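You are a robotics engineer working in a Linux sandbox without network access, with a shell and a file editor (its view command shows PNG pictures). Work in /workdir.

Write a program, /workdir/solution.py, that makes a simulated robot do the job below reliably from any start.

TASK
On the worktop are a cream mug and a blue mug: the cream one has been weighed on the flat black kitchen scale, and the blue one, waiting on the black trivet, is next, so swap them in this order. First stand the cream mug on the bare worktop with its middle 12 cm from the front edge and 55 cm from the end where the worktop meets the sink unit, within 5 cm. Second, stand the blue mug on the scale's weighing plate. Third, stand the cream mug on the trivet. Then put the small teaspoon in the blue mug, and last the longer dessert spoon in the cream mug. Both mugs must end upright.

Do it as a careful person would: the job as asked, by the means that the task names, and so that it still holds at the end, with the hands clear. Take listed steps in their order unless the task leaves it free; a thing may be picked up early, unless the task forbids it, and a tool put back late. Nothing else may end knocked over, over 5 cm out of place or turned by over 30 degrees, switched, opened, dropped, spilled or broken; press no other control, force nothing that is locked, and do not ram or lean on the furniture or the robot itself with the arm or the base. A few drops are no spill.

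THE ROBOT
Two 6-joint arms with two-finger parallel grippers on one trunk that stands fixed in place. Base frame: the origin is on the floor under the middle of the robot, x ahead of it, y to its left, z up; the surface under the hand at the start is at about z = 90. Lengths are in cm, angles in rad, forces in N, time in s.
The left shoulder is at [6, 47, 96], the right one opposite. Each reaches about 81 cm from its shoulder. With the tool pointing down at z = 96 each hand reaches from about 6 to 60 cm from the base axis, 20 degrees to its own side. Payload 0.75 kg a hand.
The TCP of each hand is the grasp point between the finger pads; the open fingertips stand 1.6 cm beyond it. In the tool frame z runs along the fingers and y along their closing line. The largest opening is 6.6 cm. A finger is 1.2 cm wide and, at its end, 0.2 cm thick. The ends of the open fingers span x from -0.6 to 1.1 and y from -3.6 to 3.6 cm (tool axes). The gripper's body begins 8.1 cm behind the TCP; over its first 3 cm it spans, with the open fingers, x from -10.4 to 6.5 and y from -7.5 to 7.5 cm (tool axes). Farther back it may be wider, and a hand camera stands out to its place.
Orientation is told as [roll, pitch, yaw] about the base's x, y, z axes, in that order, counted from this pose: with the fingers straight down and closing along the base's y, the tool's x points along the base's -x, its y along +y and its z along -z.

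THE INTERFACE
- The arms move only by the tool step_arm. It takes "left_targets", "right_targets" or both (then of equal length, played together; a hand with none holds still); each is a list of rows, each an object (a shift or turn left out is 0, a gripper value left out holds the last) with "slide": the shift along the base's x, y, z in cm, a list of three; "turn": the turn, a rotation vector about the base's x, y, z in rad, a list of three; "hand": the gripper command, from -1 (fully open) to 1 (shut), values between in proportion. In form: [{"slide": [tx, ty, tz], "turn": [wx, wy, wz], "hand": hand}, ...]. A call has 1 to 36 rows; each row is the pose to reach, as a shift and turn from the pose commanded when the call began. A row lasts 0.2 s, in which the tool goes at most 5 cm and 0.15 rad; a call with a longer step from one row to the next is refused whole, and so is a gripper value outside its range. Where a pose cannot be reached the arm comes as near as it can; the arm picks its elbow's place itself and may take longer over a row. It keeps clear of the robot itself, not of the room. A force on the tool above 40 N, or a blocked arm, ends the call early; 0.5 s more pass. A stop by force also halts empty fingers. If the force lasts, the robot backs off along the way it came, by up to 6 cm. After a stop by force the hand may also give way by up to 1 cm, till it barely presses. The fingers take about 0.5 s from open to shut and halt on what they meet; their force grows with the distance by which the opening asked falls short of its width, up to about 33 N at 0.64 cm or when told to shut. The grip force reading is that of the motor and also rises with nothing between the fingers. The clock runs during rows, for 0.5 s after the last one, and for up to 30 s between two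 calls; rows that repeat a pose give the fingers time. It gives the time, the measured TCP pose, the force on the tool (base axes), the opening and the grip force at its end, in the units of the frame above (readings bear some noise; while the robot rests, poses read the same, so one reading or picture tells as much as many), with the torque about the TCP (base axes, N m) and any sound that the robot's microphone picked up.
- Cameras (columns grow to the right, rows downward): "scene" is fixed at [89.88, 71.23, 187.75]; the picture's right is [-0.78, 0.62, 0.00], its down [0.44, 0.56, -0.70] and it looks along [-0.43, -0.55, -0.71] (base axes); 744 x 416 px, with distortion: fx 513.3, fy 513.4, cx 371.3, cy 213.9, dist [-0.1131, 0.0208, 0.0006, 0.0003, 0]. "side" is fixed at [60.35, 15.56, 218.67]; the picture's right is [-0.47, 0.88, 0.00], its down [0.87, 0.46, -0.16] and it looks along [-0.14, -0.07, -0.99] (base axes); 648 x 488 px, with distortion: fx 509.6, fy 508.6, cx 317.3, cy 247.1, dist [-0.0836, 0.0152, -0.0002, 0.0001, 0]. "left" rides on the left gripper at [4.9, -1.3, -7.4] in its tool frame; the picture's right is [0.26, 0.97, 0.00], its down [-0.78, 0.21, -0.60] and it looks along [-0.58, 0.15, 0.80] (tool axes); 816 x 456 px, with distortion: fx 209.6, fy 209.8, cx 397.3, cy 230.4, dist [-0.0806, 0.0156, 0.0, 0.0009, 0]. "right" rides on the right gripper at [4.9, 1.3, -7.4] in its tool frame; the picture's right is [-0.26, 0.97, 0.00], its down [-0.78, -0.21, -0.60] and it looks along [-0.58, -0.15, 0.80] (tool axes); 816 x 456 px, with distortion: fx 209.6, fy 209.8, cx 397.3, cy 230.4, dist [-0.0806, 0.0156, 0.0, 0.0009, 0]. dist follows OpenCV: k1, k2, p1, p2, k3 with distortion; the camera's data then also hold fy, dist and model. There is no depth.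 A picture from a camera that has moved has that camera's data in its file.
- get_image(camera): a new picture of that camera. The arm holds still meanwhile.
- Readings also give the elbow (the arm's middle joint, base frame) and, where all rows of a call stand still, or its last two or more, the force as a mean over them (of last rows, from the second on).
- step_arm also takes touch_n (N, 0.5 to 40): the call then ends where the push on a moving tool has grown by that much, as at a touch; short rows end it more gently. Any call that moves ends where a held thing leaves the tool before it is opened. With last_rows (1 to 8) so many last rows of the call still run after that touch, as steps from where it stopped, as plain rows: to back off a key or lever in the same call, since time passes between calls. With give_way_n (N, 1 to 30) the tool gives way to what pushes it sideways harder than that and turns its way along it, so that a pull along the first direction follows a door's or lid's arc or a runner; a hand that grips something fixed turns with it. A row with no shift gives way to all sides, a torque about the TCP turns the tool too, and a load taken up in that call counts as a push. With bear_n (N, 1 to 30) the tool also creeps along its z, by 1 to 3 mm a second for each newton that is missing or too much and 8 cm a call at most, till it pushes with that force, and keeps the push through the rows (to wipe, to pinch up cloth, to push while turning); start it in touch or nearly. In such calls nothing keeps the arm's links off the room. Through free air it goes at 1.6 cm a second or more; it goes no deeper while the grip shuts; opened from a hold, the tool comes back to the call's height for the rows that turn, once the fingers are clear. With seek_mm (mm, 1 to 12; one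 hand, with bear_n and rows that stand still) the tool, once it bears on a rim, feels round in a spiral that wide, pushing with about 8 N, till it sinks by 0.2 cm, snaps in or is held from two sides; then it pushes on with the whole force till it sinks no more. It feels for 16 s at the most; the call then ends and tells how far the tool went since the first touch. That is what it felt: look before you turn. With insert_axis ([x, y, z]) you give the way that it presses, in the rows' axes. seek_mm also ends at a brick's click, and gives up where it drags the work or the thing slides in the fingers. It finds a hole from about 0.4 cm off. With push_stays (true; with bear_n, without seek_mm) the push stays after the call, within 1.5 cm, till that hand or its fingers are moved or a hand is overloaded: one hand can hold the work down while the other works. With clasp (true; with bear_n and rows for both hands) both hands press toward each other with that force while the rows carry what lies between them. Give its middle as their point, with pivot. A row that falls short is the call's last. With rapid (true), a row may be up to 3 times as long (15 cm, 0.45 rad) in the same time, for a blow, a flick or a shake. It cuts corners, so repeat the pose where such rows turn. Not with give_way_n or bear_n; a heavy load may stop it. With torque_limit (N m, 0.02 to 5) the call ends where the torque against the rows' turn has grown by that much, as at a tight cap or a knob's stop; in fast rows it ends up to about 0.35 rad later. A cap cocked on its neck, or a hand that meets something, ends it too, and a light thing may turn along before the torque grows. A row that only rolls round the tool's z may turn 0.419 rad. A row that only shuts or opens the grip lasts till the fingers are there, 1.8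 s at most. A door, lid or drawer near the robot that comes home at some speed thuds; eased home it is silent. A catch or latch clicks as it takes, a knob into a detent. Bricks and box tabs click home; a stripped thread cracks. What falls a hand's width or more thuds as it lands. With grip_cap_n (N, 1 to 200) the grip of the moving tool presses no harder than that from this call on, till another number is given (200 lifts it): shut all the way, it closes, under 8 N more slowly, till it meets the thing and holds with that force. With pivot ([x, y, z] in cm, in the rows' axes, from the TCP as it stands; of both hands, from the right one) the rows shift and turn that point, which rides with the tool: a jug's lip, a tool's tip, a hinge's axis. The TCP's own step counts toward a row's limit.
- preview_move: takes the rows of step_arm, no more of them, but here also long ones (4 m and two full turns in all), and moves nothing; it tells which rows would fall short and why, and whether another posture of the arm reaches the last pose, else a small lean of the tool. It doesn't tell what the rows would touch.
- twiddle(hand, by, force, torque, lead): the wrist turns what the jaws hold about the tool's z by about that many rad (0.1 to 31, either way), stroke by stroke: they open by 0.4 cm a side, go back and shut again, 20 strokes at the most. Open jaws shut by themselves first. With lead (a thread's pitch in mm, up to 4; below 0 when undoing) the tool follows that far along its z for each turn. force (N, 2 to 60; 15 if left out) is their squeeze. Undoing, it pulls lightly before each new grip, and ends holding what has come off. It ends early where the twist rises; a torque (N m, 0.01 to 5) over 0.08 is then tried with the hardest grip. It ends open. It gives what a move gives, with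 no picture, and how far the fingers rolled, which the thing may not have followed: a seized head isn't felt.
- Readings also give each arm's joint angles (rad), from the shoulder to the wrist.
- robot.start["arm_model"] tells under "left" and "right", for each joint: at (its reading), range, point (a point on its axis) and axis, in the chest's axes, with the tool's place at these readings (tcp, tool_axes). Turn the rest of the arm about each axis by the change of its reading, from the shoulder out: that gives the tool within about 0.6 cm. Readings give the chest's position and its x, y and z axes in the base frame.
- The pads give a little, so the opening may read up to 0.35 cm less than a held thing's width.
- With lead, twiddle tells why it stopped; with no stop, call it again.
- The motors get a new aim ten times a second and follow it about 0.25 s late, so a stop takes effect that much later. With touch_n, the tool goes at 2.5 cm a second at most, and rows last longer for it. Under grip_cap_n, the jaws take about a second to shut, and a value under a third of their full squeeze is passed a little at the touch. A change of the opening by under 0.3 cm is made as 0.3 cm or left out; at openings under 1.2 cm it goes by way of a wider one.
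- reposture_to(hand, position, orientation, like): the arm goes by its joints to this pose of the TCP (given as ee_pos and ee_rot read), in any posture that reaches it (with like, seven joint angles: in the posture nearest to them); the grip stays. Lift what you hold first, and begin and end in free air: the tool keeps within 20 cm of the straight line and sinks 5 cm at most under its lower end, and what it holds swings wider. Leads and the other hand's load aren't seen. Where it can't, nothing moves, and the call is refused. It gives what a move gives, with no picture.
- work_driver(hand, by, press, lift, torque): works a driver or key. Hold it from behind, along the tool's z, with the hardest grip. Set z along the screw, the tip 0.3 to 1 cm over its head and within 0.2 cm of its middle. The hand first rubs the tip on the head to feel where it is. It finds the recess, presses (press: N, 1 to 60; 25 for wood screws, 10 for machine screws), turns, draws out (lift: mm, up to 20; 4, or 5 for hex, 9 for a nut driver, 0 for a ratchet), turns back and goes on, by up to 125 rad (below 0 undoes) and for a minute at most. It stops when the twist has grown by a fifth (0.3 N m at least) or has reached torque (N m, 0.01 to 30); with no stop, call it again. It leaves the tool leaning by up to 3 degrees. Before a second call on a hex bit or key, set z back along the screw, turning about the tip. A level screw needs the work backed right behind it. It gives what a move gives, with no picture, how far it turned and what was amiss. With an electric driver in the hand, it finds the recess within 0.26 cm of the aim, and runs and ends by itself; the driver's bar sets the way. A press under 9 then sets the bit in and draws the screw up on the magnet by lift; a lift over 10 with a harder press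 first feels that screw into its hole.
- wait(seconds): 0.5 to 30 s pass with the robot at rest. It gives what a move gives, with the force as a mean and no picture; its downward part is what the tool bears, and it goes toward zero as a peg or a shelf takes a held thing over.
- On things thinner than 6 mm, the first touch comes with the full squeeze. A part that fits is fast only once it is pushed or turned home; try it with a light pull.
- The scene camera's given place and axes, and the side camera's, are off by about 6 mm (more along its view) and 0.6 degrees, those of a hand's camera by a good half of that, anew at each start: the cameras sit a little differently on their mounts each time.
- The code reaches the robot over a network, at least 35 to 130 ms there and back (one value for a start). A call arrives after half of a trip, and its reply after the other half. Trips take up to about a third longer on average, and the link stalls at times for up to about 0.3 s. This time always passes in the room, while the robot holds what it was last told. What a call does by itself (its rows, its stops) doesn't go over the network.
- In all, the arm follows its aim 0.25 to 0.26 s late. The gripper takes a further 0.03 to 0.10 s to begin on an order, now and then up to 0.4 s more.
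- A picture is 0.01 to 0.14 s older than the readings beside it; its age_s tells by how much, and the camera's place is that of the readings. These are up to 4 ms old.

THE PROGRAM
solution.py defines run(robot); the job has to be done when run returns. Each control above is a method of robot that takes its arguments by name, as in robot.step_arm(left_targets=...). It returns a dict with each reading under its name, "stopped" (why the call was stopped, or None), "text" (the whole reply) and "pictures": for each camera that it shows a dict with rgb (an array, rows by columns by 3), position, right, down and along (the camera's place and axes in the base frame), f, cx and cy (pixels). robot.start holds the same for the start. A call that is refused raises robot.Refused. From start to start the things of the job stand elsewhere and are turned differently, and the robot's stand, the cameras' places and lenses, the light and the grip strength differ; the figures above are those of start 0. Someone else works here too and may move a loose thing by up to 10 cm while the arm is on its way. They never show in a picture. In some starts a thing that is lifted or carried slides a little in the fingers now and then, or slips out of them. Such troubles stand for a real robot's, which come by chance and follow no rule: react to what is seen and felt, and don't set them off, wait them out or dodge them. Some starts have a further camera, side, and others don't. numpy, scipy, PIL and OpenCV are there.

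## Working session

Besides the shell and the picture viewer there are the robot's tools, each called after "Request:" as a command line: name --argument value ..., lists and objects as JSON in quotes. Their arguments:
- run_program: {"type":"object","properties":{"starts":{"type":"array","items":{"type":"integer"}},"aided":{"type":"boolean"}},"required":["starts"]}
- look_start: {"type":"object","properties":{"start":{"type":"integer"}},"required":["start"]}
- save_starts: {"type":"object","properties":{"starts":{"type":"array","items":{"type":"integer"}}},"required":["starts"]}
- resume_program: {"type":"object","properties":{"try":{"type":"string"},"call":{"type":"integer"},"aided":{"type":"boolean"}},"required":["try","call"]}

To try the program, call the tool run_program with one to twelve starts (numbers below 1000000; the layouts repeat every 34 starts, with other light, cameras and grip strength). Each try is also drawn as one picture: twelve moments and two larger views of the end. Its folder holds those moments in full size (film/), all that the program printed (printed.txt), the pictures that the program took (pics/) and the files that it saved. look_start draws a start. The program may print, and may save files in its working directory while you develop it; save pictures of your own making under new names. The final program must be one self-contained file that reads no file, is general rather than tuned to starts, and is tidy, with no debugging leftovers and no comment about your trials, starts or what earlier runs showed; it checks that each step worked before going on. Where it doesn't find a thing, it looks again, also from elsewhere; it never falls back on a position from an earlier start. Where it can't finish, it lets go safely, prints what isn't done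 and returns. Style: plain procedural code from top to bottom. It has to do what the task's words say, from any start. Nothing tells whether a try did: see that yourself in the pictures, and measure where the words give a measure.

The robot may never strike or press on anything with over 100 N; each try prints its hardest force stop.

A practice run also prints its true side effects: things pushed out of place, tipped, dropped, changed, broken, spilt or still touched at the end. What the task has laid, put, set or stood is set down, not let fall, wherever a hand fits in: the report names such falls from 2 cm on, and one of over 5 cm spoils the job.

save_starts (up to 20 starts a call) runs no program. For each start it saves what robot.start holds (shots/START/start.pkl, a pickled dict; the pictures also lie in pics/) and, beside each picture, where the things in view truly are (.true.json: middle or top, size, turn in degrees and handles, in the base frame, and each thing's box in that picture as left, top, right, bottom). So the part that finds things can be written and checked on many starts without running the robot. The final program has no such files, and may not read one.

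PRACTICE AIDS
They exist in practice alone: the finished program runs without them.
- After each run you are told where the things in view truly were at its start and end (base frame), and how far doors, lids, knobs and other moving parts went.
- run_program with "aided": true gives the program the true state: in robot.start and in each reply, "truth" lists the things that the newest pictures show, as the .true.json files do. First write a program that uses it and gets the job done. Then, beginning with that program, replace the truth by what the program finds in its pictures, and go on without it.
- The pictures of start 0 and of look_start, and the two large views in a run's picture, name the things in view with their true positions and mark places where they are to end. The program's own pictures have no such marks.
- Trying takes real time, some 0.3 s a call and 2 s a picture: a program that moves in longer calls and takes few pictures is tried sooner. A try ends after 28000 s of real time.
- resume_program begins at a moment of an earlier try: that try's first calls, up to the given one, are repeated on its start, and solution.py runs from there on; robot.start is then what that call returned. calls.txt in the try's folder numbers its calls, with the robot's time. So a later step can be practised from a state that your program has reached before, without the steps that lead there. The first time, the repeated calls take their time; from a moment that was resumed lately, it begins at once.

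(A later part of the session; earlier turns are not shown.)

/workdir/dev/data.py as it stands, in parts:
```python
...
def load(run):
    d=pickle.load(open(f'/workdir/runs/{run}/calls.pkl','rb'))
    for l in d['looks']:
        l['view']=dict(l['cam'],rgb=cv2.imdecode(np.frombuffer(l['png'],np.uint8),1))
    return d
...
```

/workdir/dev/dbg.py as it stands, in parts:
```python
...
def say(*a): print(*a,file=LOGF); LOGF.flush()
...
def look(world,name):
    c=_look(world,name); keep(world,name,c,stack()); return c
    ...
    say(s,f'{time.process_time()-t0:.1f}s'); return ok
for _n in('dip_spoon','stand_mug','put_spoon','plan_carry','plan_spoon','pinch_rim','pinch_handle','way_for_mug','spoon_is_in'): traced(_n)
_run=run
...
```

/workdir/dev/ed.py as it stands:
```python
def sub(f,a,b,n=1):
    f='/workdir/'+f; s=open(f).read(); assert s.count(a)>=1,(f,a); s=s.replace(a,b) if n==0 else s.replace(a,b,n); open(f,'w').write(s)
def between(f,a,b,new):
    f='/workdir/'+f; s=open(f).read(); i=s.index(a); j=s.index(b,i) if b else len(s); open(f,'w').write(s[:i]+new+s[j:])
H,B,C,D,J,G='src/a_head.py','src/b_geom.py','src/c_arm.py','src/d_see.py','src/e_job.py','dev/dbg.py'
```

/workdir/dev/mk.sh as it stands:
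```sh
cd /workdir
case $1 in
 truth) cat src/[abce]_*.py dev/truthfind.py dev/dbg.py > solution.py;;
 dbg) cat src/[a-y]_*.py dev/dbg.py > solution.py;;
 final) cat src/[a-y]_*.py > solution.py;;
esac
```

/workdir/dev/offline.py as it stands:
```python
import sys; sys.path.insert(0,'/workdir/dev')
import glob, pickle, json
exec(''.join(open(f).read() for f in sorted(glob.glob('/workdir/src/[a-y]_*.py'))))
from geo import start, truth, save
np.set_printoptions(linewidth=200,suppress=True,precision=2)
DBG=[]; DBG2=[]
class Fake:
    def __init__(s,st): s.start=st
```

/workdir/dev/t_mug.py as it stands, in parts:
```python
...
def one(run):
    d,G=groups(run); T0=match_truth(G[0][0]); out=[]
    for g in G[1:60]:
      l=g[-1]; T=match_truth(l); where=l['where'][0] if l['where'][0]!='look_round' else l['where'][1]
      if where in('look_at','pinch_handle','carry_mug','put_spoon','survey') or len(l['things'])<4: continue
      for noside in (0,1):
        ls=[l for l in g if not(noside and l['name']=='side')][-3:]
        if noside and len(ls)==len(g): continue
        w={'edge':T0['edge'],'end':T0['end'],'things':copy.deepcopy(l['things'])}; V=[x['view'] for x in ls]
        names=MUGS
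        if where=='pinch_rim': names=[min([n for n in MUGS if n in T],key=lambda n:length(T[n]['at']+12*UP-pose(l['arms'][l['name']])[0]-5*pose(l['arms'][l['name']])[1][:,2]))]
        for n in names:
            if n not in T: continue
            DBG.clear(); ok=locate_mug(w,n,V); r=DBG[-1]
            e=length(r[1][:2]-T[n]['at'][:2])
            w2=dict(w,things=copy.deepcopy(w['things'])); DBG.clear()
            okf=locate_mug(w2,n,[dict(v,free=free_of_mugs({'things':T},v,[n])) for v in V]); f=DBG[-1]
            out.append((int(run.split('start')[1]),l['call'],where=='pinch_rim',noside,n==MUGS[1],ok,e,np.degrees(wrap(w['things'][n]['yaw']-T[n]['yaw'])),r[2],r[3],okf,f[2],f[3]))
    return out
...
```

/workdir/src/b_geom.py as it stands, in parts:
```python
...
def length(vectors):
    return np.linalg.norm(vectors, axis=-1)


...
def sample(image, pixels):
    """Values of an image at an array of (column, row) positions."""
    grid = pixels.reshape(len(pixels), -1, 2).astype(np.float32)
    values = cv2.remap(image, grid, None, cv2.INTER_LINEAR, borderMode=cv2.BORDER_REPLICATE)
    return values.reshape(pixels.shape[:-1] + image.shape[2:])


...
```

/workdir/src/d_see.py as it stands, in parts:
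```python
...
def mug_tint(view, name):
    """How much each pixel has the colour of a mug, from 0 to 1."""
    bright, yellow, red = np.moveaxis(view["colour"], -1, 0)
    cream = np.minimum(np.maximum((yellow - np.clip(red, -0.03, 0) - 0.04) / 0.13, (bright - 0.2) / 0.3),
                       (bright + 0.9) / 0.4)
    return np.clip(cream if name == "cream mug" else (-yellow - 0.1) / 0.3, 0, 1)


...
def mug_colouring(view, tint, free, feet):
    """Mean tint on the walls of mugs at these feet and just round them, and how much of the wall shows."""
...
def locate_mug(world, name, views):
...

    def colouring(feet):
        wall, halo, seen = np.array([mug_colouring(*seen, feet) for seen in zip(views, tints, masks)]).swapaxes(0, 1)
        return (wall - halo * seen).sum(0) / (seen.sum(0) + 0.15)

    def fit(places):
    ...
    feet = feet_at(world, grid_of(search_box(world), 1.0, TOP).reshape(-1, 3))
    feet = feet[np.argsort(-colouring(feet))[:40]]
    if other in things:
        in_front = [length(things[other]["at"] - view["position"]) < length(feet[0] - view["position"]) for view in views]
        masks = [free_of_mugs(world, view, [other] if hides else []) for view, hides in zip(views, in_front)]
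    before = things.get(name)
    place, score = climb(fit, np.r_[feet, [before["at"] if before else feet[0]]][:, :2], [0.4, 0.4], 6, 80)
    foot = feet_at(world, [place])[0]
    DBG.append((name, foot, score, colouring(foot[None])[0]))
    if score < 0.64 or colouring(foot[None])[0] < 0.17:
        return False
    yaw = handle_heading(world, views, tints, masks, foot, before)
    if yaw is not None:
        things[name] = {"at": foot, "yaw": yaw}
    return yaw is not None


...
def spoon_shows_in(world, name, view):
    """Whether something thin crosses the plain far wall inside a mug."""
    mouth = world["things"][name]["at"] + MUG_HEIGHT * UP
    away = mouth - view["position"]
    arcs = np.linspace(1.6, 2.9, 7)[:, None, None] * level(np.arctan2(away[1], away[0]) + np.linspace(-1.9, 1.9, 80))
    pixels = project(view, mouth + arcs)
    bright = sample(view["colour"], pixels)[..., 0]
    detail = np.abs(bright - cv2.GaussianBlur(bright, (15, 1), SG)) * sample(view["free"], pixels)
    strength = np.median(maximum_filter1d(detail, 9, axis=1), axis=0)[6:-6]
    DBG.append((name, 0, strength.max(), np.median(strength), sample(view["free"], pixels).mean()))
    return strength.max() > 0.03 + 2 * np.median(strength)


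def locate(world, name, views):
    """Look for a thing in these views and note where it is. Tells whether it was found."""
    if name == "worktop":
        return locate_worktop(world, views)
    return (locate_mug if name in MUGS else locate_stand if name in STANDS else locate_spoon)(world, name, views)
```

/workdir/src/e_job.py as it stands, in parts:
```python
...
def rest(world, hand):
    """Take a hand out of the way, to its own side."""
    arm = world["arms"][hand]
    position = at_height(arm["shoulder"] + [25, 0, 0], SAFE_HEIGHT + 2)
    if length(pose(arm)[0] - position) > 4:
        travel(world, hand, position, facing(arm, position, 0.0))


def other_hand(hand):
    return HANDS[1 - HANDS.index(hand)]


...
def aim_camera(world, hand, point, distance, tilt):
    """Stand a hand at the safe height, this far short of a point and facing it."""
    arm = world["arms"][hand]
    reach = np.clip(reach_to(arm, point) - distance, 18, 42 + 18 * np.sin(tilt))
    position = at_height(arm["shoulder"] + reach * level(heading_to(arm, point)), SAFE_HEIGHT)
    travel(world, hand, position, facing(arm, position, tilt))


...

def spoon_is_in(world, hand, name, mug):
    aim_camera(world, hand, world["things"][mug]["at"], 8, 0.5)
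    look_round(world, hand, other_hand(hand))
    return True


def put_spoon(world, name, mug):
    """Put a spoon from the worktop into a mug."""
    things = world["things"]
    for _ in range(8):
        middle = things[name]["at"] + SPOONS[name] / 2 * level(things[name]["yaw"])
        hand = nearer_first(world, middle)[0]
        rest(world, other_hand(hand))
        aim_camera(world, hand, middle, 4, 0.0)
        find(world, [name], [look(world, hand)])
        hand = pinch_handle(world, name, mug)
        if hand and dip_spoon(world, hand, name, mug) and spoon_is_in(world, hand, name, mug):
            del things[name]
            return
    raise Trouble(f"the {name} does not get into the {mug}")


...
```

```bash
cd /workdir/dev && python - <<'E'
from ed import *
sub(D,'''    bright = sample(view["colour"], pixels)[..., 0]
    detail = np.abs(bright - cv2.GaussianBlur(bright, (15, 1), SG)) * sample(view["free"], pixels)
    strength = np.median(maximum_filter1d(detail, 9, axis=1), axis=0)[6:-6]''','''    colour = sample(view["colour"], pixels)
    detail = length(colour - cv2.GaussianBlur(colour, (15, 1), 2)) * sample(view["free"], pixels)
    strength = np.percentile(maximum_filter1d(detail, 9, axis=1), 65, axis=0)[6:-6]''')
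sub(D,'0.03 + 2 * np.median(strength)','0.025 + 1.4 * np.median(strength)')
sub(D,'np.linspace(1.6, 2.9, 7)','np.linspace(1.2, 2.9, 8)')
between(J,'def spoon_is_in(','def put_spoon(','''def spoon_is_in(world, hand, mug):
    """Look into a mug, with one hand after the other if need be."""
    for looker in (hand, other_hand(hand)):
        rest(world, other_hand(looker))
        for distance in (14, 6):
            aim_camera(world, looker, world["things"][mug]["at"], distance, 0.6)
            view = look(world, looker)
            if locate(world, mug, [view]) and spoon_shows_in(world, mug, view):
                return True
    return False


''')
sub(J,'spoon_is_in(world, hand, name, mug):\n            del','spoon_is_in(world, hand, mug):\n            del')
sub(G,"for _n in('dip_spoon'","""_ssi=spoon_shows_in
def spoon_shows_in(world,name,view):
    r=_ssi(world,name,view); say(' shows',name,r,np.array(DBG[-1][2:])*100); return r
for _n in('dip_spoon'""")
E
SG=2 OMP_NUM_THREADS=1 python t_in.py | head -8; cd ..; sh dev/mk.sh dbg
```

```text
[[  7.   116.     1.    29.59   1.     0.1    0.01   1.  ]
 [  7.   148.     1.    48.42   1.     0.3    0.02   1.  ]
 [  9.   112.     1.    48.14   1.     0.06   0.02   1.  ]
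 [  9.   144.     1.    45.85   1.     0.08   0.02   1.  ]]
other positives 32 0.65625 [0.   0.02 0.07]
neg 100 0.07 [0.02 0.03 0.04 0.11]
[[  5.    57.     0.    28.5    1.     0.11   0.01   1.  ]
 [  9.    39.     0.    27.34   1.     0.08   0.01   1.  ]
```

Request:
run_program --starts '[3,20,10,25,33,14]' --aided true

```text
start 3: the program ran to its end; ended at 96 s after 81 calls; force stops 0; side effects: none; picture: runs/012_start3/film.png
truly, at the start (base frame, cm): mug middle [54.8, 2.6, 96.5], turned -90.0 degrees; clear worktop end top [60.0, 9.0, 90.0], turned -90.0 degrees; mug middle [55.0, -15.4, 96.5], turned -90.0 degrees; kitchen scale pan top [54.8, 4.4, 91.8], turned -90.0 degrees; trivet top [55.0, -13.6, 91.8], turned -90.0 degrees; teaspoon middle [39.3, 21.4, 90.7], turned -87.0 degrees; spoon middle [35.5, -28.5, 90.9], turned -134.0 degrees; kitchen scale tare button middle [44.4, -1.1, 91.9], slid to -0.0 (shut 0.0, open 0.2); trivet middle [55.0, -13.6, 90.9], turned -90.0 degrees; kitchen scale middle [53.0, 4.4, 90.9], turned -90.0 degrees
truly, at the end (base frame, cm): mug middle [54.8, 2.6, 96.5], turned -90.0 degrees; clear worktop end top [60.0, 9.0, 90.0], turned -90.0 degrees; mug middle [55.0, -15.4, 96.5], turned -90.0 degrees; kitchen scale pan top [54.8, 4.4, 91.8], turned -90.0 degrees; trivet top [55.0, -13.6, 91.8], turned -90.0 degrees; teaspoon middle [39.3, 21.4, 90.7], turned -87.0 degrees; spoon middle [35.5, -28.5, 90.9], turned -134.0 degrees
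truly, parts that move: kitchen scale tare button slides from 0 (shut) to 2 (open) mm: -0 at the start, -0 to -0 on the way, -0 at the end
Not done, as the cream mug does not get to its place: standing the cream mug on the worktop; standing the blue mug on the scale; standing the cream mug on the trivet; putting the teaspoon in the blue mug; putting the dessert spoon in the cream mug; checking that the mugs still stand right

start 20: the program ran to its end; ended at 317 s after 180 calls; force stops 0; side effects: none; picture: runs/012_start20/film.png
truly, at the start (base frame, cm): mug middle [54.8, 8.4, 96.5], turned -90.0 degrees; clear worktop end top [60.0, 29.0, 90.0], turned -90.0 degrees; mug middle [55.0, -9.6, 96.5], turned -90.0 degrees; kitchen scale pan top [54.8, 10.2, 91.8], turned -90.0 degrees; trivet top [55.0, -7.8, 91.8], turned -90.0 degrees; teaspoon middle [35.7, 29.8, 90.7], turned 156.0 degrees; spoon middle [33.7, -25.2, 90.9], turned 59.0 degrees; top drawer unit drawer middle [50.7, -52.7, 77.8], slid to 0.0 (shut 0.0, open 47.5)
truly, at the end (base frame, cm): mug middle [54.0, -9.0, 96.5], turned -131.0 degrees; clear worktop end top [60.0, 29.0, 90.0], turned -90.0 degrees; mug middle [56.0, 8.8, 96.5], turned -49.0 degrees; kitchen scale pan top [54.8, 10.2, 91.8], turned -90.0 degrees; trivet top [55.0, -7.8, 91.8], turned -90.0 degrees; teaspoon middle [56.7, 8.5, 99.1], turned 141.0 degrees; spoon middle [57.2, -5.9, 100.0], turned -137.0 degrees; top drawer unit drawer middle [50.7, -52.7, 77.8], slid to 0.0 (shut 0.0, open 47.5)
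truly, parts that move: top drawer unit drawer slides from 0 (shut) to 475 (open) mm: 0 at the start, 0 to 0 on the way, 0 at the end; kitchen scale tare button slides from 0 (shut) to 2 (open) mm: -0 at the start, -0 to -0 on the way, -0 at the end

start 10: the program ran to its end; ended at 269 s after 150 calls; force stops 0; side effects: none; picture: runs/012_start10/film.png
truly, at the start (base frame, cm): mug middle [49.8, 5.8, 96.5], turned -90.0 degrees; clear worktop end top [55.0, 24.0, 90.0], turned -90.0 degrees; mug middle [50.0, -12.2, 96.5], turned -90.0 degrees; kitchen scale pan top [49.8, 7.6, 91.8], turned -90.0 degrees; trivet top [50.0, -10.4, 91.8], turned -90.0 degrees; teaspoon middle [32.5, 26.1, 90.7], turned -122.0 degrees; spoon middle [35.1, -23.5, 90.9], turned -84.0 degrees; kitchen scale tare button middle [39.4, 2.1, 91.9], slid to -0.0 (shut 0.0, open 0.2); trivet middle [50.0, -10.4, 90.9], turned -90.0 degrees; kitchen scale middle [48.0, 7.6, 90.9], turned -90.0 degrees
truly, at the end (base frame, cm): mug middle [49.6, -11.7, 96.5], turned -121.0 degrees; clear worktop end top [55.0, 24.0, 90.0], turned -90.0 degrees; mug middle [48.8, 4.4, 96.5], turned -76.0 degrees; kitchen scale pan top [49.8, 7.6, 91.8], turned -90.0 degrees; trivet top [50.0, -10.4, 91.8], turned -90.0 degrees; teaspoon middle [49.9, 4.3, 99.0], turned 133.0 degrees; spoon middle [52.8, -8.6, 100.1], turned -142.0 degrees; new carbon filter middle [63.0, -55.0, 90.3], its own corners [[45.1, -29.0, 90.4], [45.2, -81.2, 90.4], [80.9, -81.2, 90.4], [81.0, -28.9, 90.4]], 100% lying open; new grease filter middle [63.0, -55.0, 90.1], its own corners [[45.1, -29.0, 90.1], [45.2, -81.2, 90.1], [80.9, -81.2, 90.1], [80.9, -28.9, 90.1]], 100% lying open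; top drawer unit drawer middle [45.7, -57.7, 77.8], slid to 0.0 (shut 0.0, open 47.5)
truly, parts that move: kitchen scale tare button slides from 0 (shut) to 2 (open) mm: -0 at the start, -0 to -0 on the way, -0 at the end; top drawer unit drawer slides from 0 (shut) to 475 (open) mm: 0 at the start, 0 to 0 on the way, 0 at the end

start 25: the program ran to its end; ended at 298 s after 183 calls; force stops 0; side effects: none; picture: runs/012_start25/film.png
truly, at the start (base frame, cm): mug middle [49.8, 6.1, 96.5], turned -90.0 degrees; clear worktop end top [55.0, 14.0, 90.0], turned -90.0 degrees; mug middle [50.0, -11.9, 96.5], turned -90.0 degrees; kitchen scale pan top [49.8, 7.9, 91.8], turned -90.0 degrees; trivet top [50.0, -10.1, 91.8], turned -90.0 degrees; teaspoon middle [28.4, 5.9, 90.7], turned -18.0 degrees; spoon middle [35.5, -21.9, 90.9], turned 96.0 degrees
truly, at the end (base frame, cm): mug middle [48.9, -11.4, 96.5], turned -134.0 degrees; clear worktop end top [55.0, 14.0, 90.0], turned -90.0 degrees; mug middle [48.6, 4.5, 96.5], turned -77.0 degrees; kitchen scale pan top [49.8, 7.9, 91.8], turned -90.0 degrees; trivet top [50.0, -10.1, 91.8], turned -90.0 degrees; teaspoon middle [39.3, 12.8, 92.4], turned -81.0 degrees; spoon middle [35.5, -21.9, 90.9], turned 96.0 degrees; new carbon filter middle [63.0, -65.0, 90.3], its own corners [[45.1, -39.0, 90.4], [45.2, -91.2, 90.4], [80.9, -91.2, 90.4], [81.0, -38.9, 90.4]], 100% lying open; new grease filter middle [63.0, -65.0, 90.1], its own corners [[45.1, -39.0, 90.1], [45.2, -91.2, 90.1], [80.9, -91.2, 90.1], [80.9, -38.9, 90.1]], 100% lying open
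truly, parts that move: kitchen scale tare button slides from 0 (shut) to 2 (open) mm: -0 at the start, -0 to -0 on the way, -0 at the end
Not done, as the teaspoon cannot be found: putting the teaspoon in the blue mug; putting the dessert spoon in the cream mug; checking that the mugs still stand right

start 33: the program ran to its end; ended at 116 s after 72 calls; force stops 0; side effects: mug tipped; mug was let fall 4 cm into its place; picture: runs/012_start33/film.png
truly, at the start (base frame, cm): mug middle [49.8, -7.5, 96.5], turned -90.0 degrees; clear worktop end top [55.0, 9.0, 90.0], turned -90.0 degrees; mug middle [50.0, -25.5, 96.5], turned -90.0 degrees; kitchen scale pan top [49.8, -5.7, 91.8], turned -90.0 degrees; trivet top [50.0, -23.7, 91.8], turned -90.0 degrees; teaspoon middle [29.3, 13.0, 90.7], turned -35.0 degrees; spoon middle [25.4, -43.5, 90.9], turned -92.0 degrees; kitchen scale tare button middle [39.4, -11.2, 91.9], slid to -0.0 (shut 0.0, open 0.2); trivet middle [50.0, -23.7, 90.9], turned -90.0 degrees; kitchen scale middle [48.0, -5.7, 90.9], turned -90.0 degrees
truly, at the end (base frame, cm): mug middle [31.2, -16.8, 93.1], turned -63.0 degrees; clear worktop end top [55.0, 9.0, 90.0], turned -90.0 degrees; mug middle [50.0, -25.5, 96.5], turned -90.0 degrees; kitchen scale pan top [49.8, -5.7, 91.8], turned -90.0 degrees; trivet top [50.0, -23.7, 91.8], turned -90.0 degrees; teaspoon middle [29.3, 13.0, 90.7], turned -35.0 degrees; spoon middle [25.4, -43.5, 90.9], turned -92.0 degrees; trivet middle [50.0, -23.7, 90.9], turned -90.0 degrees; kitchen scale tare button middle [39.4, -11.2, 91.9], slid to -0.0 (shut 0.0, open 0.2)
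truly, parts that move: kitchen scale tare button slides from 0 (shut) to 2 (open) mm: -0 at the start, -0 to -0 on the way, -0 at the end
Not done, as the cream mug cannot be found: standing the cream mug on the worktop; standing the blue mug on the scale; standing the cream mug on the trivet; putting the teaspoon in the blue mug; putting the dessert spoon in the cream mug; checking that the mugs still stand right

start 14: the program ran to its end; ended at 371 s after 217 calls; force stops 0; side effects: none; picture: runs/012_start14/film.png
truly, at the start (base frame, cm): mug middle [49.8, 4.0, 96.5], turned -90.0 degrees; clear worktop end top [55.0, 24.0, 90.0], turned -90.0 degrees; mug middle [50.0, -14.0, 96.5], turned -90.0 degrees; kitchen scale pan top [49.8, 5.8, 91.8], turned -90.0 degrees; trivet top [50.0, -12.2, 91.8], turned -90.0 degrees; teaspoon middle [25.1, 20.3, 90.7], turned 80.0 degrees; spoon middle [34.1, -23.3, 90.9], turned -68.0 degrees; new carbon filter middle [63.0, -55.0, 90.3], its own corners [[45.1, -29.0, 90.4], [45.2, -81.2, 90.4], [80.9, -81.2, 90.4], [81.0, -28.9, 90.4]], 100% lying open; top drawer unit drawer middle [45.7, -57.7, 77.8], slid to 0.0 (shut 0.0, open 47.5); new grease filter middle [63.0, -55.0, 90.1], its own corners [[45.1, -29.0, 90.1], [45.2, -81.2, 90.1], [80.9, -81.2, 90.1], [80.9, -28.9, 90.1]], 100% lying open
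truly, at the end (base frame, cm): mug middle [48.8, -13.9, 96.5], turned -139.0 degrees; clear worktop end top [55.0, 24.0, 90.0], turned -90.0 degrees; mug middle [49.3, 2.5, 96.5], turned -78.0 degrees; kitchen scale pan top [49.8, 5.8, 91.8], turned -90.0 degrees; trivet top [50.0, -12.2, 91.8], turned -90.0 degrees; teaspoon middle [50.8, 2.6, 99.1], turned 136.0 degrees; spoon middle [52.2, -11.0, 100.1], turned -136.0 degrees; new carbon filter middle [63.0, -55.0, 90.3], its own corners [[45.1, -29.0, 90.4], [45.2, -81.2, 90.4], [80.9, -81.2, 90.4], [81.0, -28.9, 90.4]], 100% lying open; new grease filter middle [63.0, -55.0, 90.1], its own corners [[45.1, -29.0, 90.1], [45.2, -81.2, 90.1], [80.9, -81.2, 90.1], [80.9, -28.9, 90.1]], 100% lying open; top drawer unit drawer middle [45.7, -57.7, 77.8], slid to 0.0 (shut 0.0, open 47.5)
truly, parts that move: top drawer unit drawer slides from 0 (shut) to 475 (open) mm: 0 at the start, 0 to 0 on the way, 0 at the end; kitchen scale tare button slides from 0 (shut) to 2 (open) mm: -0 at the start, -0 to -0 on the way, -0 at the end
```

```bash
cd /workdir && cat > dev/lg.sh <<'E'
grep -v "  move\|  view\| ok .*err.*[0-9] [0-9.]*s$" runs/$1/log.txt | cut -c1-140
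E
sh dev/lg.sh 012_start3 | sed -n 8,14p; echo; grep -v "  view\| ok .*err" runs/012_start33/log.txt | sed -n '/stand_mug/,$p' | cut -c1-190| head -28; echo; grep -v "  view" runs/012_start25/log.txt | sed -n '/put_spoon/,$p' | cut -c1-190| sed -n 5,30p; echo;  sh dev/lg.sh 012_start14 | grep -v "^      T" | tail -n +8 | grep -v "way_for\|shut"
```

```text
== stand_mug cream mug None
 -> plan_carry cream mug ('left', (0.6981317007977318), 1, ([ 0., -0.,  0.])) cpu 13
 loc #11 cream mug MISS l [0.79 0.12] best [54.78  4.89 91.8 ] 0.1s
 -> pinch_rim left cream mug False cpu 14
 loc #14 cream mug MISS lff [0.88 0.16] best [54.79  4.85 91.8 ] 0.3s
 -> plan_carry cream mug ('left', (0.6981317007977318), 1, ([ 0., -0.,  0.])) cpu 16
 loc #23 cream mug MISS l [0.79 0.12] best [54.78  4.86 91.8 ] 0.1s

== stand_mug cream mug None
 -> plan_carry cream mug ('right', (0.4363323129985824), 1, ([0., 0., 0.])) cpu 12
  move l #7 x1 t=20.4 [ 31.  47. 116.] err [ 0.05 -0.03 -0.18] [-0.1  0.5 -0.3] lag [ -2. -24.  -1.   1.   2.  -1.] w 6.6 F [12.4, -0.7, 6.7]
  move r #9 x1 t=24.4 [ 41.7  -9.1 114. ] err [ 0.08  0.02 -0.26] [-0.5  0.2  0.1] lag [  2.  -6. -14.   0.  -8.  -2.] w 6.6 F [-14.4, -17.0, -15.6]
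  move r #10 x1 t=26.1 [ 44.5  -6.1 106. ] err [-0.14  0.04 -0.22] [-0.4  0.3 -0. ] lag [  0.  -7.   1.   5. -13.   1.] w 6.6 F [1.4, 1.2, 5.6]
  move r #12 x1 t=28.2 [ 47.3  -3.1 103. ] err [-0.18 -0.15 -0.18] [-0.4  0.3 -0. ] lag [ -2.  -2. -25.   5.   2.  -6.] w 6.6 F [-20.9, -21.4, -10.9]
  move r #15 x1 t=31.5 [ 47.3  -3.2 100. ] err [-0.05  0.16 -0.14] [0.  0.2 0.5] lag [ -2. -49.   7.  -2. -14.   3.] w 3.2 F [20.1, 24.1, 6.1]
      T 16 mug (50.4, -7.2, 96.7) -84.0 3
  shut 0.44 32.8
 -> pinch_rim right cream mug True cpu 13
 -> way_for_mug cream mug [([49.8 , -5.71, 94.2 ]), ([31.24, -9.3 , 94.2 ])] cpu 13
      T 17 mug (50.9, -7.1, 98.2) -81.0 4
  move r #17 x1 t=33.8 [ 47.3  -3.2 102.3] err [0.16 0.03 0.41] [ 0.5 -0.3 -0. ] lag [  1.  -9. -21.  -6.  -2.   7.] w 0.44 F [-9.1, -12.7, -6.5]
      T 18 mug (32.4, -10.3, 97.5) -68.0 6
  move r #18 x1 t=37.6 [ 28.2  -7.4 102.3] err [0.04 0.12 0.07] [ 0.4 -0.  -0.4] lag [  1. -45.  -3.  -0. -10.  -5.] w 0.37 F [10.7, 16.7, 1.8]
      T 19 mug (32.3, -9.8, 94.8) -68.0 2
  move r #19 x1 t=40.0 [28.2 -7.4 97.5] err [-0.08  0.84  1.73] [ 2.8 -1.5  0.7] lag [-8. 12. 13. -1.  5. -2.] w 0.41 F [3.5, 12.3, 19.6]
      T 20 mug (32.1, -9.9, 94.8) -72.0 1
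      T 21 mug (31.2, -16.8, 93.1) -63.0 89
   STOP 21 stopped in row 5 (right hand): the held thing left the tool; the commanded pose is now the measured one
  move r #21 x1 t=44.9 [ 28.1  -6.6 102.7] err [ 0.2  -0.23 -0.2 ] [ 2.4 -1.4 -0.2] lag [0. 0. 0. 0. 0. 0.] w 0.44 F [0.1, -1.3, -1.8]
  move r #23 x1 t=47.7 [ 26.2 -10.1 105.2] err [ 0.22 -0.01  0.88] [ 1.3 -0.7 -0.1] lag [ -0. -31.   1.  -1.   2.   4.] w 6.56 F [7.6, 13.2, 3.6]
 loc #26 cream mug MISS rff [0.51 0.62] best [ 29.47 -15.89  90.  ] 0.2s
  move r #27 x1 t=50.6 [ 26.5 -10.2 114. ] err [-0.11  0.03  0.01] [-0.3 -0.1  0.2] lag [ -0.  -3. -15.  -2.   2.  -5.] w 6.56 F [-6.7, -12.7, -11.1]
  move r #28 x1 t=52.5 [ 23.5 -20.9 114. ] err [-0.01  0.22 -0.03] [ 0.3  0.1 -0.3] lag [ -5. -27.   1.   1.   8.  -4.] w 6.56 F [5.8, 11.8, 7.6]
 loc #31 cream mug MISS rff [0.53 0.63] best [ 29.39 -15.94  90.  ] 0.2s
  move r #32 x1 t=57.0 [ 31. -47. 116.] err [-0.23  0.1  -0.01] [0.2 0.  0.1] lag [ -6. -15. -17.  -2.   5.  -6.] w 6.56 F [1.7, 1.7, -6.9]
  move l #33 x1 t=60.6 [ 39.5  17.3 114. ] err [ 0.12  0.12 -0.33] [0.4 0.8 0.5] lag [  7. -12. -10.  -1. -14.   0.] w 6.6 F [-11.1, 10.0, -11.0]

 loc #117 teaspoon ok l [ 1.37  1.   14.71] at [34.6  3.5 90. ] 162 err [-0.4 -0.2  0. ] -0 0.5s
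 -> plan_spoon teaspoon blue mug ('left', ([23.41,  7.18, 91.6 ]), ([-0.,  0., -1.])) cpu 38
  move l #119 x1 t=183.8 [ 26.3   9.2 114. ] err [-0.17 -0.1   0.16] [-0.4 -0.2 -0.3] lag [ -0. -30. -16.   2.   8.  -4.] w 6.59 F [1.1, -3.7, -3.7]
  move l #120 x1 t=185.8 [ 28.2   5.6 102.6] err [ 0.09 -0.16 -0.08] [-0.8 -0.5 -0.2] lag [ -5.   2. -15.   2.  12.   1.] w 6.59 F [0.7, -4.0, 6.7]
 loc #121 teaspoon ok l [ 1.28  1.   13.73] at [34.7  3.6 90. ] 163 err [-0.3 -0.1  0. ] 1 0.5s
  move l #123 x1 t=190.9 [23.4  7.  93.1] err [ 0.11 -0.18 -0.07] [ 0.   0.  -0.2] lag [  3. -38.  -2.  -3.  -1.   8.] w 3.2 F [8.4, -16.3, 0.5]
  move l #124 x1 t=192.2 [23.4  7.  91.4] err [ 0.08 -0.05  0.19] [ 0.  -0.3 -0.2] lag [ 1.  2. -0.  3. -5.  4.] w 3.2 F [3.8, -6.3, 16.3]
      T 125 teaspoon (28.4, 5.8, 90.8) -18.0 1
  shut 0.8 33.0
 -> pinch_handle teaspoon blue mug left cpu 39
      T 126 teaspoon (28.4, 5.7, 93.5) -18.0 1
  move l #126 x1 t=194.8 [23.5  6.9 94.5] err [-0.02 -0.04 -0.2 ] [0.1 0.  0. ] lag [ -0. -41. -17.   3.   8.   4.] w 0.8 F [0.1, 0.4, -9.4]
      T 127 teaspoon (28.4, 5.7, 104.4) -18.0 2
  move l #127 x1 t=197.1 [ 23.5   6.9 105. ] err [-0.01 -0.05  0.14] [-0.4 -0.3 -0.2] lag [ -0. -35. -20.   3.  14.  -3.] w 0.8 F [-2.1, 2.8, -8.6]
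  move r #128 x1 t=200.9 [ 32.9 -12.7 114. ] err [-0.01 -0.01  0.01] [-0.1 -0.1 -0.2] lag [ 1. -6. -3.  6. -9. -5.] w 6.59 F [1.4, -0.2, 6.9]
      T 129 teaspoon (39.3, 12.8, 92.4) -81.0 2
   STOP 129 stopped in row 35 (left hand): the held thing left the tool; the commanded pose is now the measured one
  move l #129 x1 t=208.9 [ 42.6  11.1 116.5] err [-3.58 -1.29 -1.94] [ 24.1  -7.4 -16. ] lag [0. 0. 0. 0. 0. 0.] w 0.0 F [-2.6, 1.8, -3.9]
  move l #131 x2 t=214.7 [ 31.  47. 116.] err [ 0.05 -0.01  0.03] [ 0.1 -0.4  0.4] lag [-4.  0. -5.  3. -1.  4.] w 0.0 F [0.3, -0.8, 7.4]
 loc #134 scale ok rff [0.79] at [49.6  7.6 91.8] 0 err [-0.2 -0.3  0. ] 0 0.1s
 loc #134 trivet ok rff [0.66] at [ 49.8 -10.3  91.8] 1 err [-0.2 -0.2  0. ] 0 0.1s
 loc #134 cream mug ok rff [1.06 0.82] at [ 49.6 -10.3  91.8] -135 err [-0.5 -0.3  0. ] -1 0.2s
 loc #134 blue mug ok rff [1.14 0.8 ] at [47.7  6.1 91.8] -75 err [-0.5 -0.2  0. ] 2 0.3s
  move l #136 x1 t=222.2 [ 31.  47. 129.] err [ 5.33  0.15 -2.41] [-0.  -7.6  0.3] lag [-0. -8. -2. -0. -1.  2.] w 6.59 F [-14.5, -1.6, -20.7]
 -> dip_spoon left teaspoon blue mug False cpu 41
  move r #137 x1 t=226.0 [ 31. -47. 116.] err [-0.06 -0.13  0.08] [-0.3  0.  -0.1] lag [ -6. -25.  -4.   8.  -1.  -3.] w 6.59 F [1.8, 1.6, -7.4]

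== stand_mug cream mug None
 -> plan_carry cream mug ('left', (0.4886921905584123), 1, ([ 0., -0.,  0.])) cpu 22
 -> pinch_rim left cream mug True cpu 24
 -> stand_mug cream mug None cpu 25
== stand_mug blue mug scale
 -> plan_carry blue mug scale ('right', (0.7504915783575618), 1, ([-1.45, -1.75, -0.  ])) cpu 26
 -> pinch_rim right blue mug True cpu 27
 loc #78 cream mug MISS rff [0.63 0.38] best [31.07  5.7  90.  ] 0.2s
 -> stand_mug blue mug scale None cpu 30
== stand_mug cream mug trivet
 -> plan_carry cream mug trivet ('right', (0.33161255787892263), 1, ([0., 0., 0.])) cpu 31
 -> pinch_rim right cream mug True cpu 32
 -> stand_mug cream mug trivet None cpu 34
== put_spoon teaspoon blue mug
 loc #113 teaspoon MISS r [ 0.14  0.98 14.48] best [ 49.67 -21.84  35.52 -18.75] 1.0s
 loc #117 teaspoon MISS rff [ 0.2   0.86 18.87] best [ 60.01 -28.16  43.03 -19.93] 0.9s
 loc #122 teaspoon MISS lff [ 0.12  1.   13.56] best [ 39.98 -11.57  41.72   1.88] 0.9s
 loc #127 teaspoon MISS rff [ 0.21  1.   16.44] best [ 55.54 -28.11  42.3  -18.36] 0.9s
 -> plan_spoon teaspoon blue mug ('left', ([24.13, 15.82, 91.6 ]), ([ 0., -0., -1.])) cpu 42
 -> pinch_handle teaspoon blue mug None cpu 43
 -> plan_spoon teaspoon blue mug ('left', ([25.51, 21.41, 91.6 ]), ([ 0., -0., -1.])) cpu 44
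 -> pinch_handle teaspoon blue mug left cpu 45
 -> dip_spoon left teaspoon blue mug True cpu 46
 shows blue mug True [  5.62   1.9  100.  ]
 -> spoon_is_in left blue mug True cpu 47
 -> put_spoon teaspoon blue mug None cpu 47
== put_spoon dessert spoon cream mug
 -> plan_spoon dessert spoon cream mug ('right', ([ 33.06, -21.24,  91.6 ]), ([-0.,  0., -1.])) cpu 48
 -> pinch_handle dessert spoon cream mug right cpu 49
   STOP 182 stopped in row 8 (right hand): the held thing left the tool; the commanded pose is now the measured one
 -> dip_spoon right dessert spoon cream mug False cpu 50
 -> plan_spoon dessert spoon cream mug ('right', ([ 29.01, -14.67,  91.6 ]), ([-0.,  0., -1.])) cpu 50
 -> pinch_handle dessert spoon cream mug right cpu 51
 -> dip_spoon right dessert spoon cream mug True cpu 52
 shows cream mug True [  9.95   2.15 100.  ]
 -> spoon_is_in right cream mug True cpu 53
 -> put_spoon dessert spoon cream mug None cpu 53
== stand_mug blue mug scale 5.0
 -> stand_mug blue mug scale None cpu 54
== stand_mug cream mug trivet 5.0
 -> stand_mug cream mug trivet None cpu 54
```

```bash
cd /workdir/dev && python - <<'E'
import pickle
d=pickle.load(open('../runs/012_start33/calls.pkl','rb'))
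for i in range(16,23):
    n,k,r=d['calls'][i]
    print(i,n,len(k.get('right_targets',[])),[x.get('hand') for x in k.get('right_targets',[]) if 'hand' in x],r['clock'],r['right_ee_pos'],r['right_width'],r['right_grasp_force'],r['right_ft_force'],r['stopped'])
print(d['calls'][21][2]['text'][:600])
E
ls ../runs/012_start33/film; grep -n "shut\|^      T.*mug" ../runs/012_start14/log.txt | head -20 | cut -c1-80;  sed -n '/pinch_handle dessert/,/dip_spoon/p' ../runs/012_start14/log.txt | head -12 | cut -c1-170
```

```text
16 step_arm 1 [1.0] 32.5 [47.29, -2.32, 100.18] 0.44 32.8 [19.4, 23.3, 5.9] None
17 step_arm 3 [] 33.8 [47.49, -2.46, 102.99] 0.44 31.7 [-9.1, -12.7, -6.5] None
18 step_arm 16 [] 37.6 [28.25, -6.54, 102.62] 0.37 33.1 [10.7, 16.7, 1.8] None
19 step_arm 9 [] 40.0 [28.05, -5.82, 99.52] 0.41 33.1 [3.5, 12.3, 19.6] None
20 step_arm 6 [0.8787878787878788, 0.7575757575757576, 0.6363636363636364, 0.48484848484848486, 0.2727272727272727, 0.030303030303030165] 42.5 [28.06, -5.84, 99.53] 0.44 32.0 [2.2, 1.8, -0.7] None
21 step_arm 5 [] 44.9 [28.27, -6.03, 102.84] 0.44 0.1 [0.1, -1.3, -1.8] stopped in row 5 (right hand): the held thing left the tool; the commanded pose is now the measured one
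22 step_arm 1 [-1.0] 46.1 [28.27, -6.03, 102.84] 6.56 0.0 [0.0, -1.5, -1.2] None
clock: 44.9
left_ee_pos: [31.08, 46.79, 115.86]
left_ee_rot: [-0.049, 0.04, -0.054]
left_ft_force: [0.6, -0.3, -1.6]
left_torque: [0.0, -0.27, 0.04]
left_width: 6.6
left_grasp_force: 0.1
left_joint angles: [-0.028, -0.281, 0.0, 1.534, 0.049, 1.932, -0.065]
left_elbow: [3.41, 46.9, 126.49]
right_ee_pos: [28.27, -6.03, 102.84]
right_ee_rot: [-0.016, -0.557, 1.058]
right_ft_force: [0.1, -1.3, -1.8]
right_torque: [0.26, -0.04, 0.01]
right_width: 0.44
right_grasp_force: 0.1
right_joint angles: [1.087, 0.024, 0.0, 1.749, -0.044, 0.813, 0.054]
right_elbow: [9.1, -41.1, 125.81]
right joints allow a tu
00_0s.png
01_16s.png
02_30s.png
03_48s.png
04_61s.png
05_69s.png
06_77s.png
07_84s.png
08_90s.png
09_102s.png
10_111s.png
11_116s.png
4:      T 1 mug (49.8, 4.0, 96.5) -90.0 0
5:      T 1 mug (50.0, -14.0, 96.5) -90.0 0
57:  shut 0.62 33.4
60:      T 43 mug (49.9, 4.1, 98.9) -90.0 1
62:      T 44 mug (30.9, 3.7, 99.1) -105.0 2
64:      T 45 mug (31.0, 4.1, 94.8) -104.0 0
90:  shut 0.58 33.3
93:      T 66 mug (50.3, -14.1, 99.4) -90.0 0
95:      T 67 mug (48.8, 2.5, 98.7) -78.0 0
99:      T 71 mug (49.1, 2.5, 96.6) -78.0 1
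101:      T 72 mug (49.3, 2.5, 96.5) -78.0 0
130:      T 96 mug (31.5, 4.4, 94.8) -98.0 2
131:  shut 0.54 33.2
134:      T 97 mug (30.8, 2.7, 98.8) -98.0 3
136:      T 98 mug (38.4, -6.9, 98.9) -110.0 3
138:      T 99 mug (49.6, -13.6, 99.0) -124.0 3
142:      T 103 mug (49.5, -13.8, 96.6) -124.0 4
144:      T 104 mug (48.8, -13.9, 96.5) -139.0 0
181:  shut 0.0 22.4
196:  shut 0.82 32.6
 -> pinch_handle dessert spoon cream mug right cpu 49
      T 181 spoon (34.2, -23.2, 93.9) -67.0 1
  move r #181 x1 t=298.4 [ 33.  -21.1  94.7] err [0.08 0.07 0.05] [ 0.3 -0.3 -0. ] lag [ -0. -36. -20.   4.  10.  -5.] w 0.8 F [0.3, 0.3, -10.1]
      T 182 spoon (30.5, -16.8, 90.9) -58.0 17
   STOP 182 stopped in row 8 (right hand): the held thing left the tool; the commanded pose is now the measured one
  move r #182 x1 t=300.9 [ 33.  -21.1 105. ] err [-0.04 -0.01  0.01] [ 0.  -0.3  0.1] lag [0. 0. 0. 0. 0. 0.] w 0.0 F [2.6, 2.9, 3.6]
  move r #184 x1 t=307.9 [ 32.9 -21.2 118. ] err [-0.01 -0.1   0.88] [ 1.1 -1.  -0.2] lag [  1.  -4. -19.  -2.   8.  -3.] w 6.59 F [-12.8, -11.9, -16.0]
 -> dip_spoon right dessert spoon cream mug False cpu 50
 -> pinch_handle dessert spoon cream mug right cpu 51
      T 196 spoon (30.5, -16.9, 93.8) -58.0 15
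  move r #196 x1 t=329.8 [ 29.  -14.9  94.7] err [ 0.07 -0.05 -0.11] [ 0.1 -0.1 -0.1] lag [  6. -38. -15.  -2.  10.  -3.] w 0.78 F [1.7, 1.6, -9.8]
      T 197 spoon (30.3, -16.8, 104.3) -57.0 15
```

```bash
cd /workdir/dev && python - <<'E'
import pickle,glob
out=[]
for f in sorted(glob.glob('../runs/01[12]*/calls.pkl')):
    c=pickle.load(open(f,'rb'))['calls']
    for i,(n,k,r) in enumerate(c):
        for h in('left','right'):
            rows=k.get(h+'_targets',[])
            if len(rows)>1 and 'hand' in rows[0]: out.append(f"{len(rows)}:{c[i-1][2][h+'_width']}>{r[h+'_width']}/{r['clock']-c[i-1][2]['clock']:.1f}")
print(*out)
c=pickle.load(open('../runs/012_start33/calls.pkl','rb'))['calls']
print(c[20][2]['text'][-700:])
E
sed -n 19,23p ../runs/012_start33/calls.txt | cut -c1-300
```

```text
19 40.0 s step_arm
20 42.5 s step_arm
21 44.9 s step_arm
22 46.1 s step_arm
23 47.7 s step_armTraceback (most recent call last):
  File "<stdin>", line 8, in <module>
KeyError: 'left_width'
```

```bash
cd /workdir/dev && python - <<'E'
import pickle,glob
out=[]
for f in sorted(glob.glob('../runs/01[12]*/calls.pkl')):
    c=pickle.load(open(f,'rb'))['calls']; prev=c[0][2]
    for i,(n,k,r) in enumerate(c):
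        for h in('left','right'):
            rows=k.get(h+'_targets',[])
            if len(rows)>1 and 'hand' in rows[0]: out.append(f"{len(rows)}:{prev[h+'_width']}>{r[h+'_width']}/{r['clock']-prev['clock']:.1f}")
        if 'left_width' in r: prev=r
print(*out)
c=pickle.load(open('../runs/012_start33/calls.pkl','rb'))['calls']
print(c[20][2]['text'][-500:]); print(c[21][2]['text'][-600:])
E
```

```text
6:0.58>3.2/3.1 6:0.58>3.2/2.1 6:0.67>3.17/2.4 6:0.7>3.23/2.6 8:0.32>6.59/2.7 6:0.54>3.25/3.1 6:0.73>3.21/2.7 6:0.41>3.21/1.9 8:0.82>6.6/3.0 8:0.83>6.6/3.6 6:0.48>3.2/2.1 6:0.64>3.23/2.6 6:0.54>3.23/2.3 8:0.8>6.56/2.9 8:0.16>6.59/2.5 6:0.54>3.25/2.2 6:0.58>3.16/2.2 6:0.49>3.25/2.0 8:0.82>6.6/2.9 8:0.78>6.58/3.2 6:0.62>3.17/3.2 6:0.58>3.23/1.9 6:0.54>3.23/2.2 8:0.82>6.59/3.4 8:0.0>6.59/3.4 8:0.78>6.58/2.8 6:0.58>3.2/2.9 6:0.58>3.17/2.1 6:0.67>3.26/2.9 6:0.67>3.17/2.5 8:0.8>6.59/3.0 8:0.8>6.59/3.0 6:0.58>3.2/2.1 6:0.58>3.17/2.4 6:0.51>3.23/2.4 8:0.0>6.59/3.8 6:0.41>0.44/2.5
0.24]
right_torque: [0.14, 0.01, 0.04]
right_width: 0.44
right_grasp_force: 32.0
right_joint angles: [1.093, 0.077, 0.0, 1.78, -0.044, 0.777, 0.061]
right_elbow: [9.81, -39.7, 125.5]
right hand out of reach, approached as far as the arm can: row 1 (row 1: the arm can't take that pose from this posture; short by 0.0 cm and 0.052 rad)
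right joints allow a turn about the tool's z of: [2.967, -3.142]
chest position: [-0.0, -0.01, 96.01]
chest axes: [[1.0, 0.0, 0.0], [0.0, 1.0, 0.0], [0.0, 0.0, 1.0]]
2, -0.065]
left_elbow: [3.41, 46.9, 126.49]
right_ee_pos: [28.27, -6.03, 102.84]
right_ee_rot: [-0.016, -0.557, 1.058]
right_ft_force: [0.1, -1.3, -1.8]
right_torque: [0.26, -0.04, 0.01]
right_width: 0.44
right_grasp_force: 0.1
right_joint angles: [1.087, 0.024, 0.0, 1.749, -0.044, 0.813, 0.054]
right_elbow: [9.1, -41.1, 125.81]
right joints allow a turn about the tool's z of: [2.967, -2.967]
chest position: [-0.0, -0.01, 96.01]
chest axes: [[1.0, 0.0, 0.0], [0.0, 1.0, 0.0], [0.0, 0.0, 1.0]]
stopped in row 5 (right hand): the held thing left the tool; the commanded pose is now the measured one
```

```bash
cd /workdir/dev && python - <<'E'
import pickle,glob,re,collections
keys=collections.Counter(); lines=collections.Counter()
for f in sorted(glob.glob('../runs/0*/calls.pkl')):
    c=pickle.load(open(f,'rb'))
    c=c['calls'] if isinstance(c,dict) else c
    for i,x in enumerate(c):
        n,k,r=x[:3]
        keys.update(r.keys())
        for l in r.get('text','').split('\n'):
            if not re.match(r'(left|right)_|clock|chest|(left|right) joints allow',l):
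                lines[re.sub(r'-?[\d.]+','#',l)[:150]]+=1
                if 'reach' in l: print(f[8:20],i,len(k.get('left_targets',k.get('right_targets',[]))),l[:170])
print([k for k in keys if not k.startswith(('left_','right_'))])
for l,n in lines.most_common(14): print(n,l)
E
```

```text
012_start33/ 20 6 right hand out of reach, approached as far as the arm can: row 1 (row 1: the arm can't take that pose from this posture; short by 0.0 cm and 0.052 rad)
['stopped', 'text', 'clock', 'chest position', 'chest axes', 'truth', 'pictures', 'arm_model', "right joints allow a turn about the tool's z of", 'taken', "left joints allow a turn about the tool's z of", 'stops so far', 'stopped in row 3 (right hand)', 'stopped in row 4 (right hand)', 'stopped in row 8 (right hand)', 'stopped in row 35 (left hand)', 'right hand out of reach, approached as far as the arm can', 'stopped in row 5 (right hand)']
1200 taken
339 
7 stops so far: #, the hardest at # N
3 stopped in row # (right hand): the held thing left the tool; the commanded pose is now the measured one
1 stopped in row # (right hand): the force on the tool passed its limit at # N (the readings are from after the stop); the commanded pose is now the mea
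1 stopped in row # (left hand): the held thing left the tool; the commanded pose is now the measured one
1 right hand out of reach, approached as far as the arm can: row # (row #: the arm can't take that pose from this posture; short by # cm and # rad)
```

```bash
cd /workdir/dev && python - <<'E'
from ed import *
sub(D,'''    def colouring(feet):
        wall, halo, seen = np.array([mug_colouring(*seen, feet) for seen in zip(views, tints, masks)]).swapaxes(0, 1)
        return (wall - halo * seen).sum(0) / (seen.sum(0) + 0.15)
''','''    def colouring(feet, tints=tints):
        wall, halo, seen = np.array([mug_colouring(*seen, feet) for seen in zip(views, tints, masks)]).swapaxes(0, 1)
        return (wall - halo * seen).sum(0) / (seen.sum(0) + 0.15)
''')
between(D,'    DBG.append((name, foot, score','    yaw = handle_heading','''    own, foreign = (colouring(foot[None], [mug_tint(view, mug) for view in views])[0] for mug in (name, other))
    DBG.append((name, foot, score, own, foreign))
    if score < 0.64 or own < max(foreign, 0) + 0.03:
        return False
''')
sub('dev/t_mug.py',"r[2],r[3],okf,f[2],f[3]))","r[2],r[3]-max(r[4],0),okf*(length(f[1]-T[n]['at'])>2),f[2]*(length(f[1]-T[n]['at'])>2)*(f[3]>max(f[4],0)+0.03),f[3]))")
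sub('dev/t_mug.py',"for g in G[1:60]:","for g in G[1:45]:")
sub('dev/t_mug.py',"[:12])","[:8]); print(R[R[:,10]>0][:5])")
E
time OMP_NUM_THREADS=1 python t_mug.py
```

```text
hover 0 blue 0 445 ok 417.0 wrong 0 false 1.0 score [0.38 0.81 0.96] col [0.12 0.16 0.64] false score [0.61 0.62 0.66] col [0.54 0.34 0.6 ]
hover 0 blue 1 445 ok 445.0 wrong 0 false 8.0 score [0.89 1.02 1.15] col [0.42 0.69 0.82] false score [0.81 0.82 0.82] col [0.3  0.31 0.31]
hover 1 blue 0 60 ok 60.0 wrong 0 false 0.0 score [0.72 0.77 0.88] col [0.12 0.39 0.56] false score [0.5  0.52 0.62] col [0.12 0.23 0.42]
hover 1 blue 1 36 ok 36.0 wrong 0 false 0.0 score [0.95 1.   1.06] col [0.65 0.66 0.75] false score [0.42 0.44 0.47] col [0.04 0.07 0.12]
[[  1.    59.     0.     0.     0.     1.     0.48 -53.     0.85   0.52   0.     0.37   0.35]
 [  7.    54.     0.     0.     0.     1.     0.32 -97.     0.85   0.49   0.     0.     0.  ]
 [  7.    54.     0.     1.     0.     1.     0.16 -92.     0.8    0.59   0.     0.34   0.32]]
[[  3.    14.     0.     1.     1.     1.     0.57   0.     1.16   0.88   1.     0.81   0.3 ]
 [  3.    36.     0.     1.     1.     1.     0.55   0.     1.16   0.88   1.     0.82   0.31]
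 [  3.    58.     0.     1.     1.     1.     0.69   0.     1.16   0.89   1.     0.68   0.2 ]
 [  3.    80.     0.     1.     1.     1.     0.74   0.     1.15   0.88   1.     0.77   0.21]
 [  3.   124.     0.     1.     1.     1.     0.54   0.     1.17   0.89   1.     0.78   0.25]]
real	3m5.386s
user	5m50.784s
sys	0m9.374s
```

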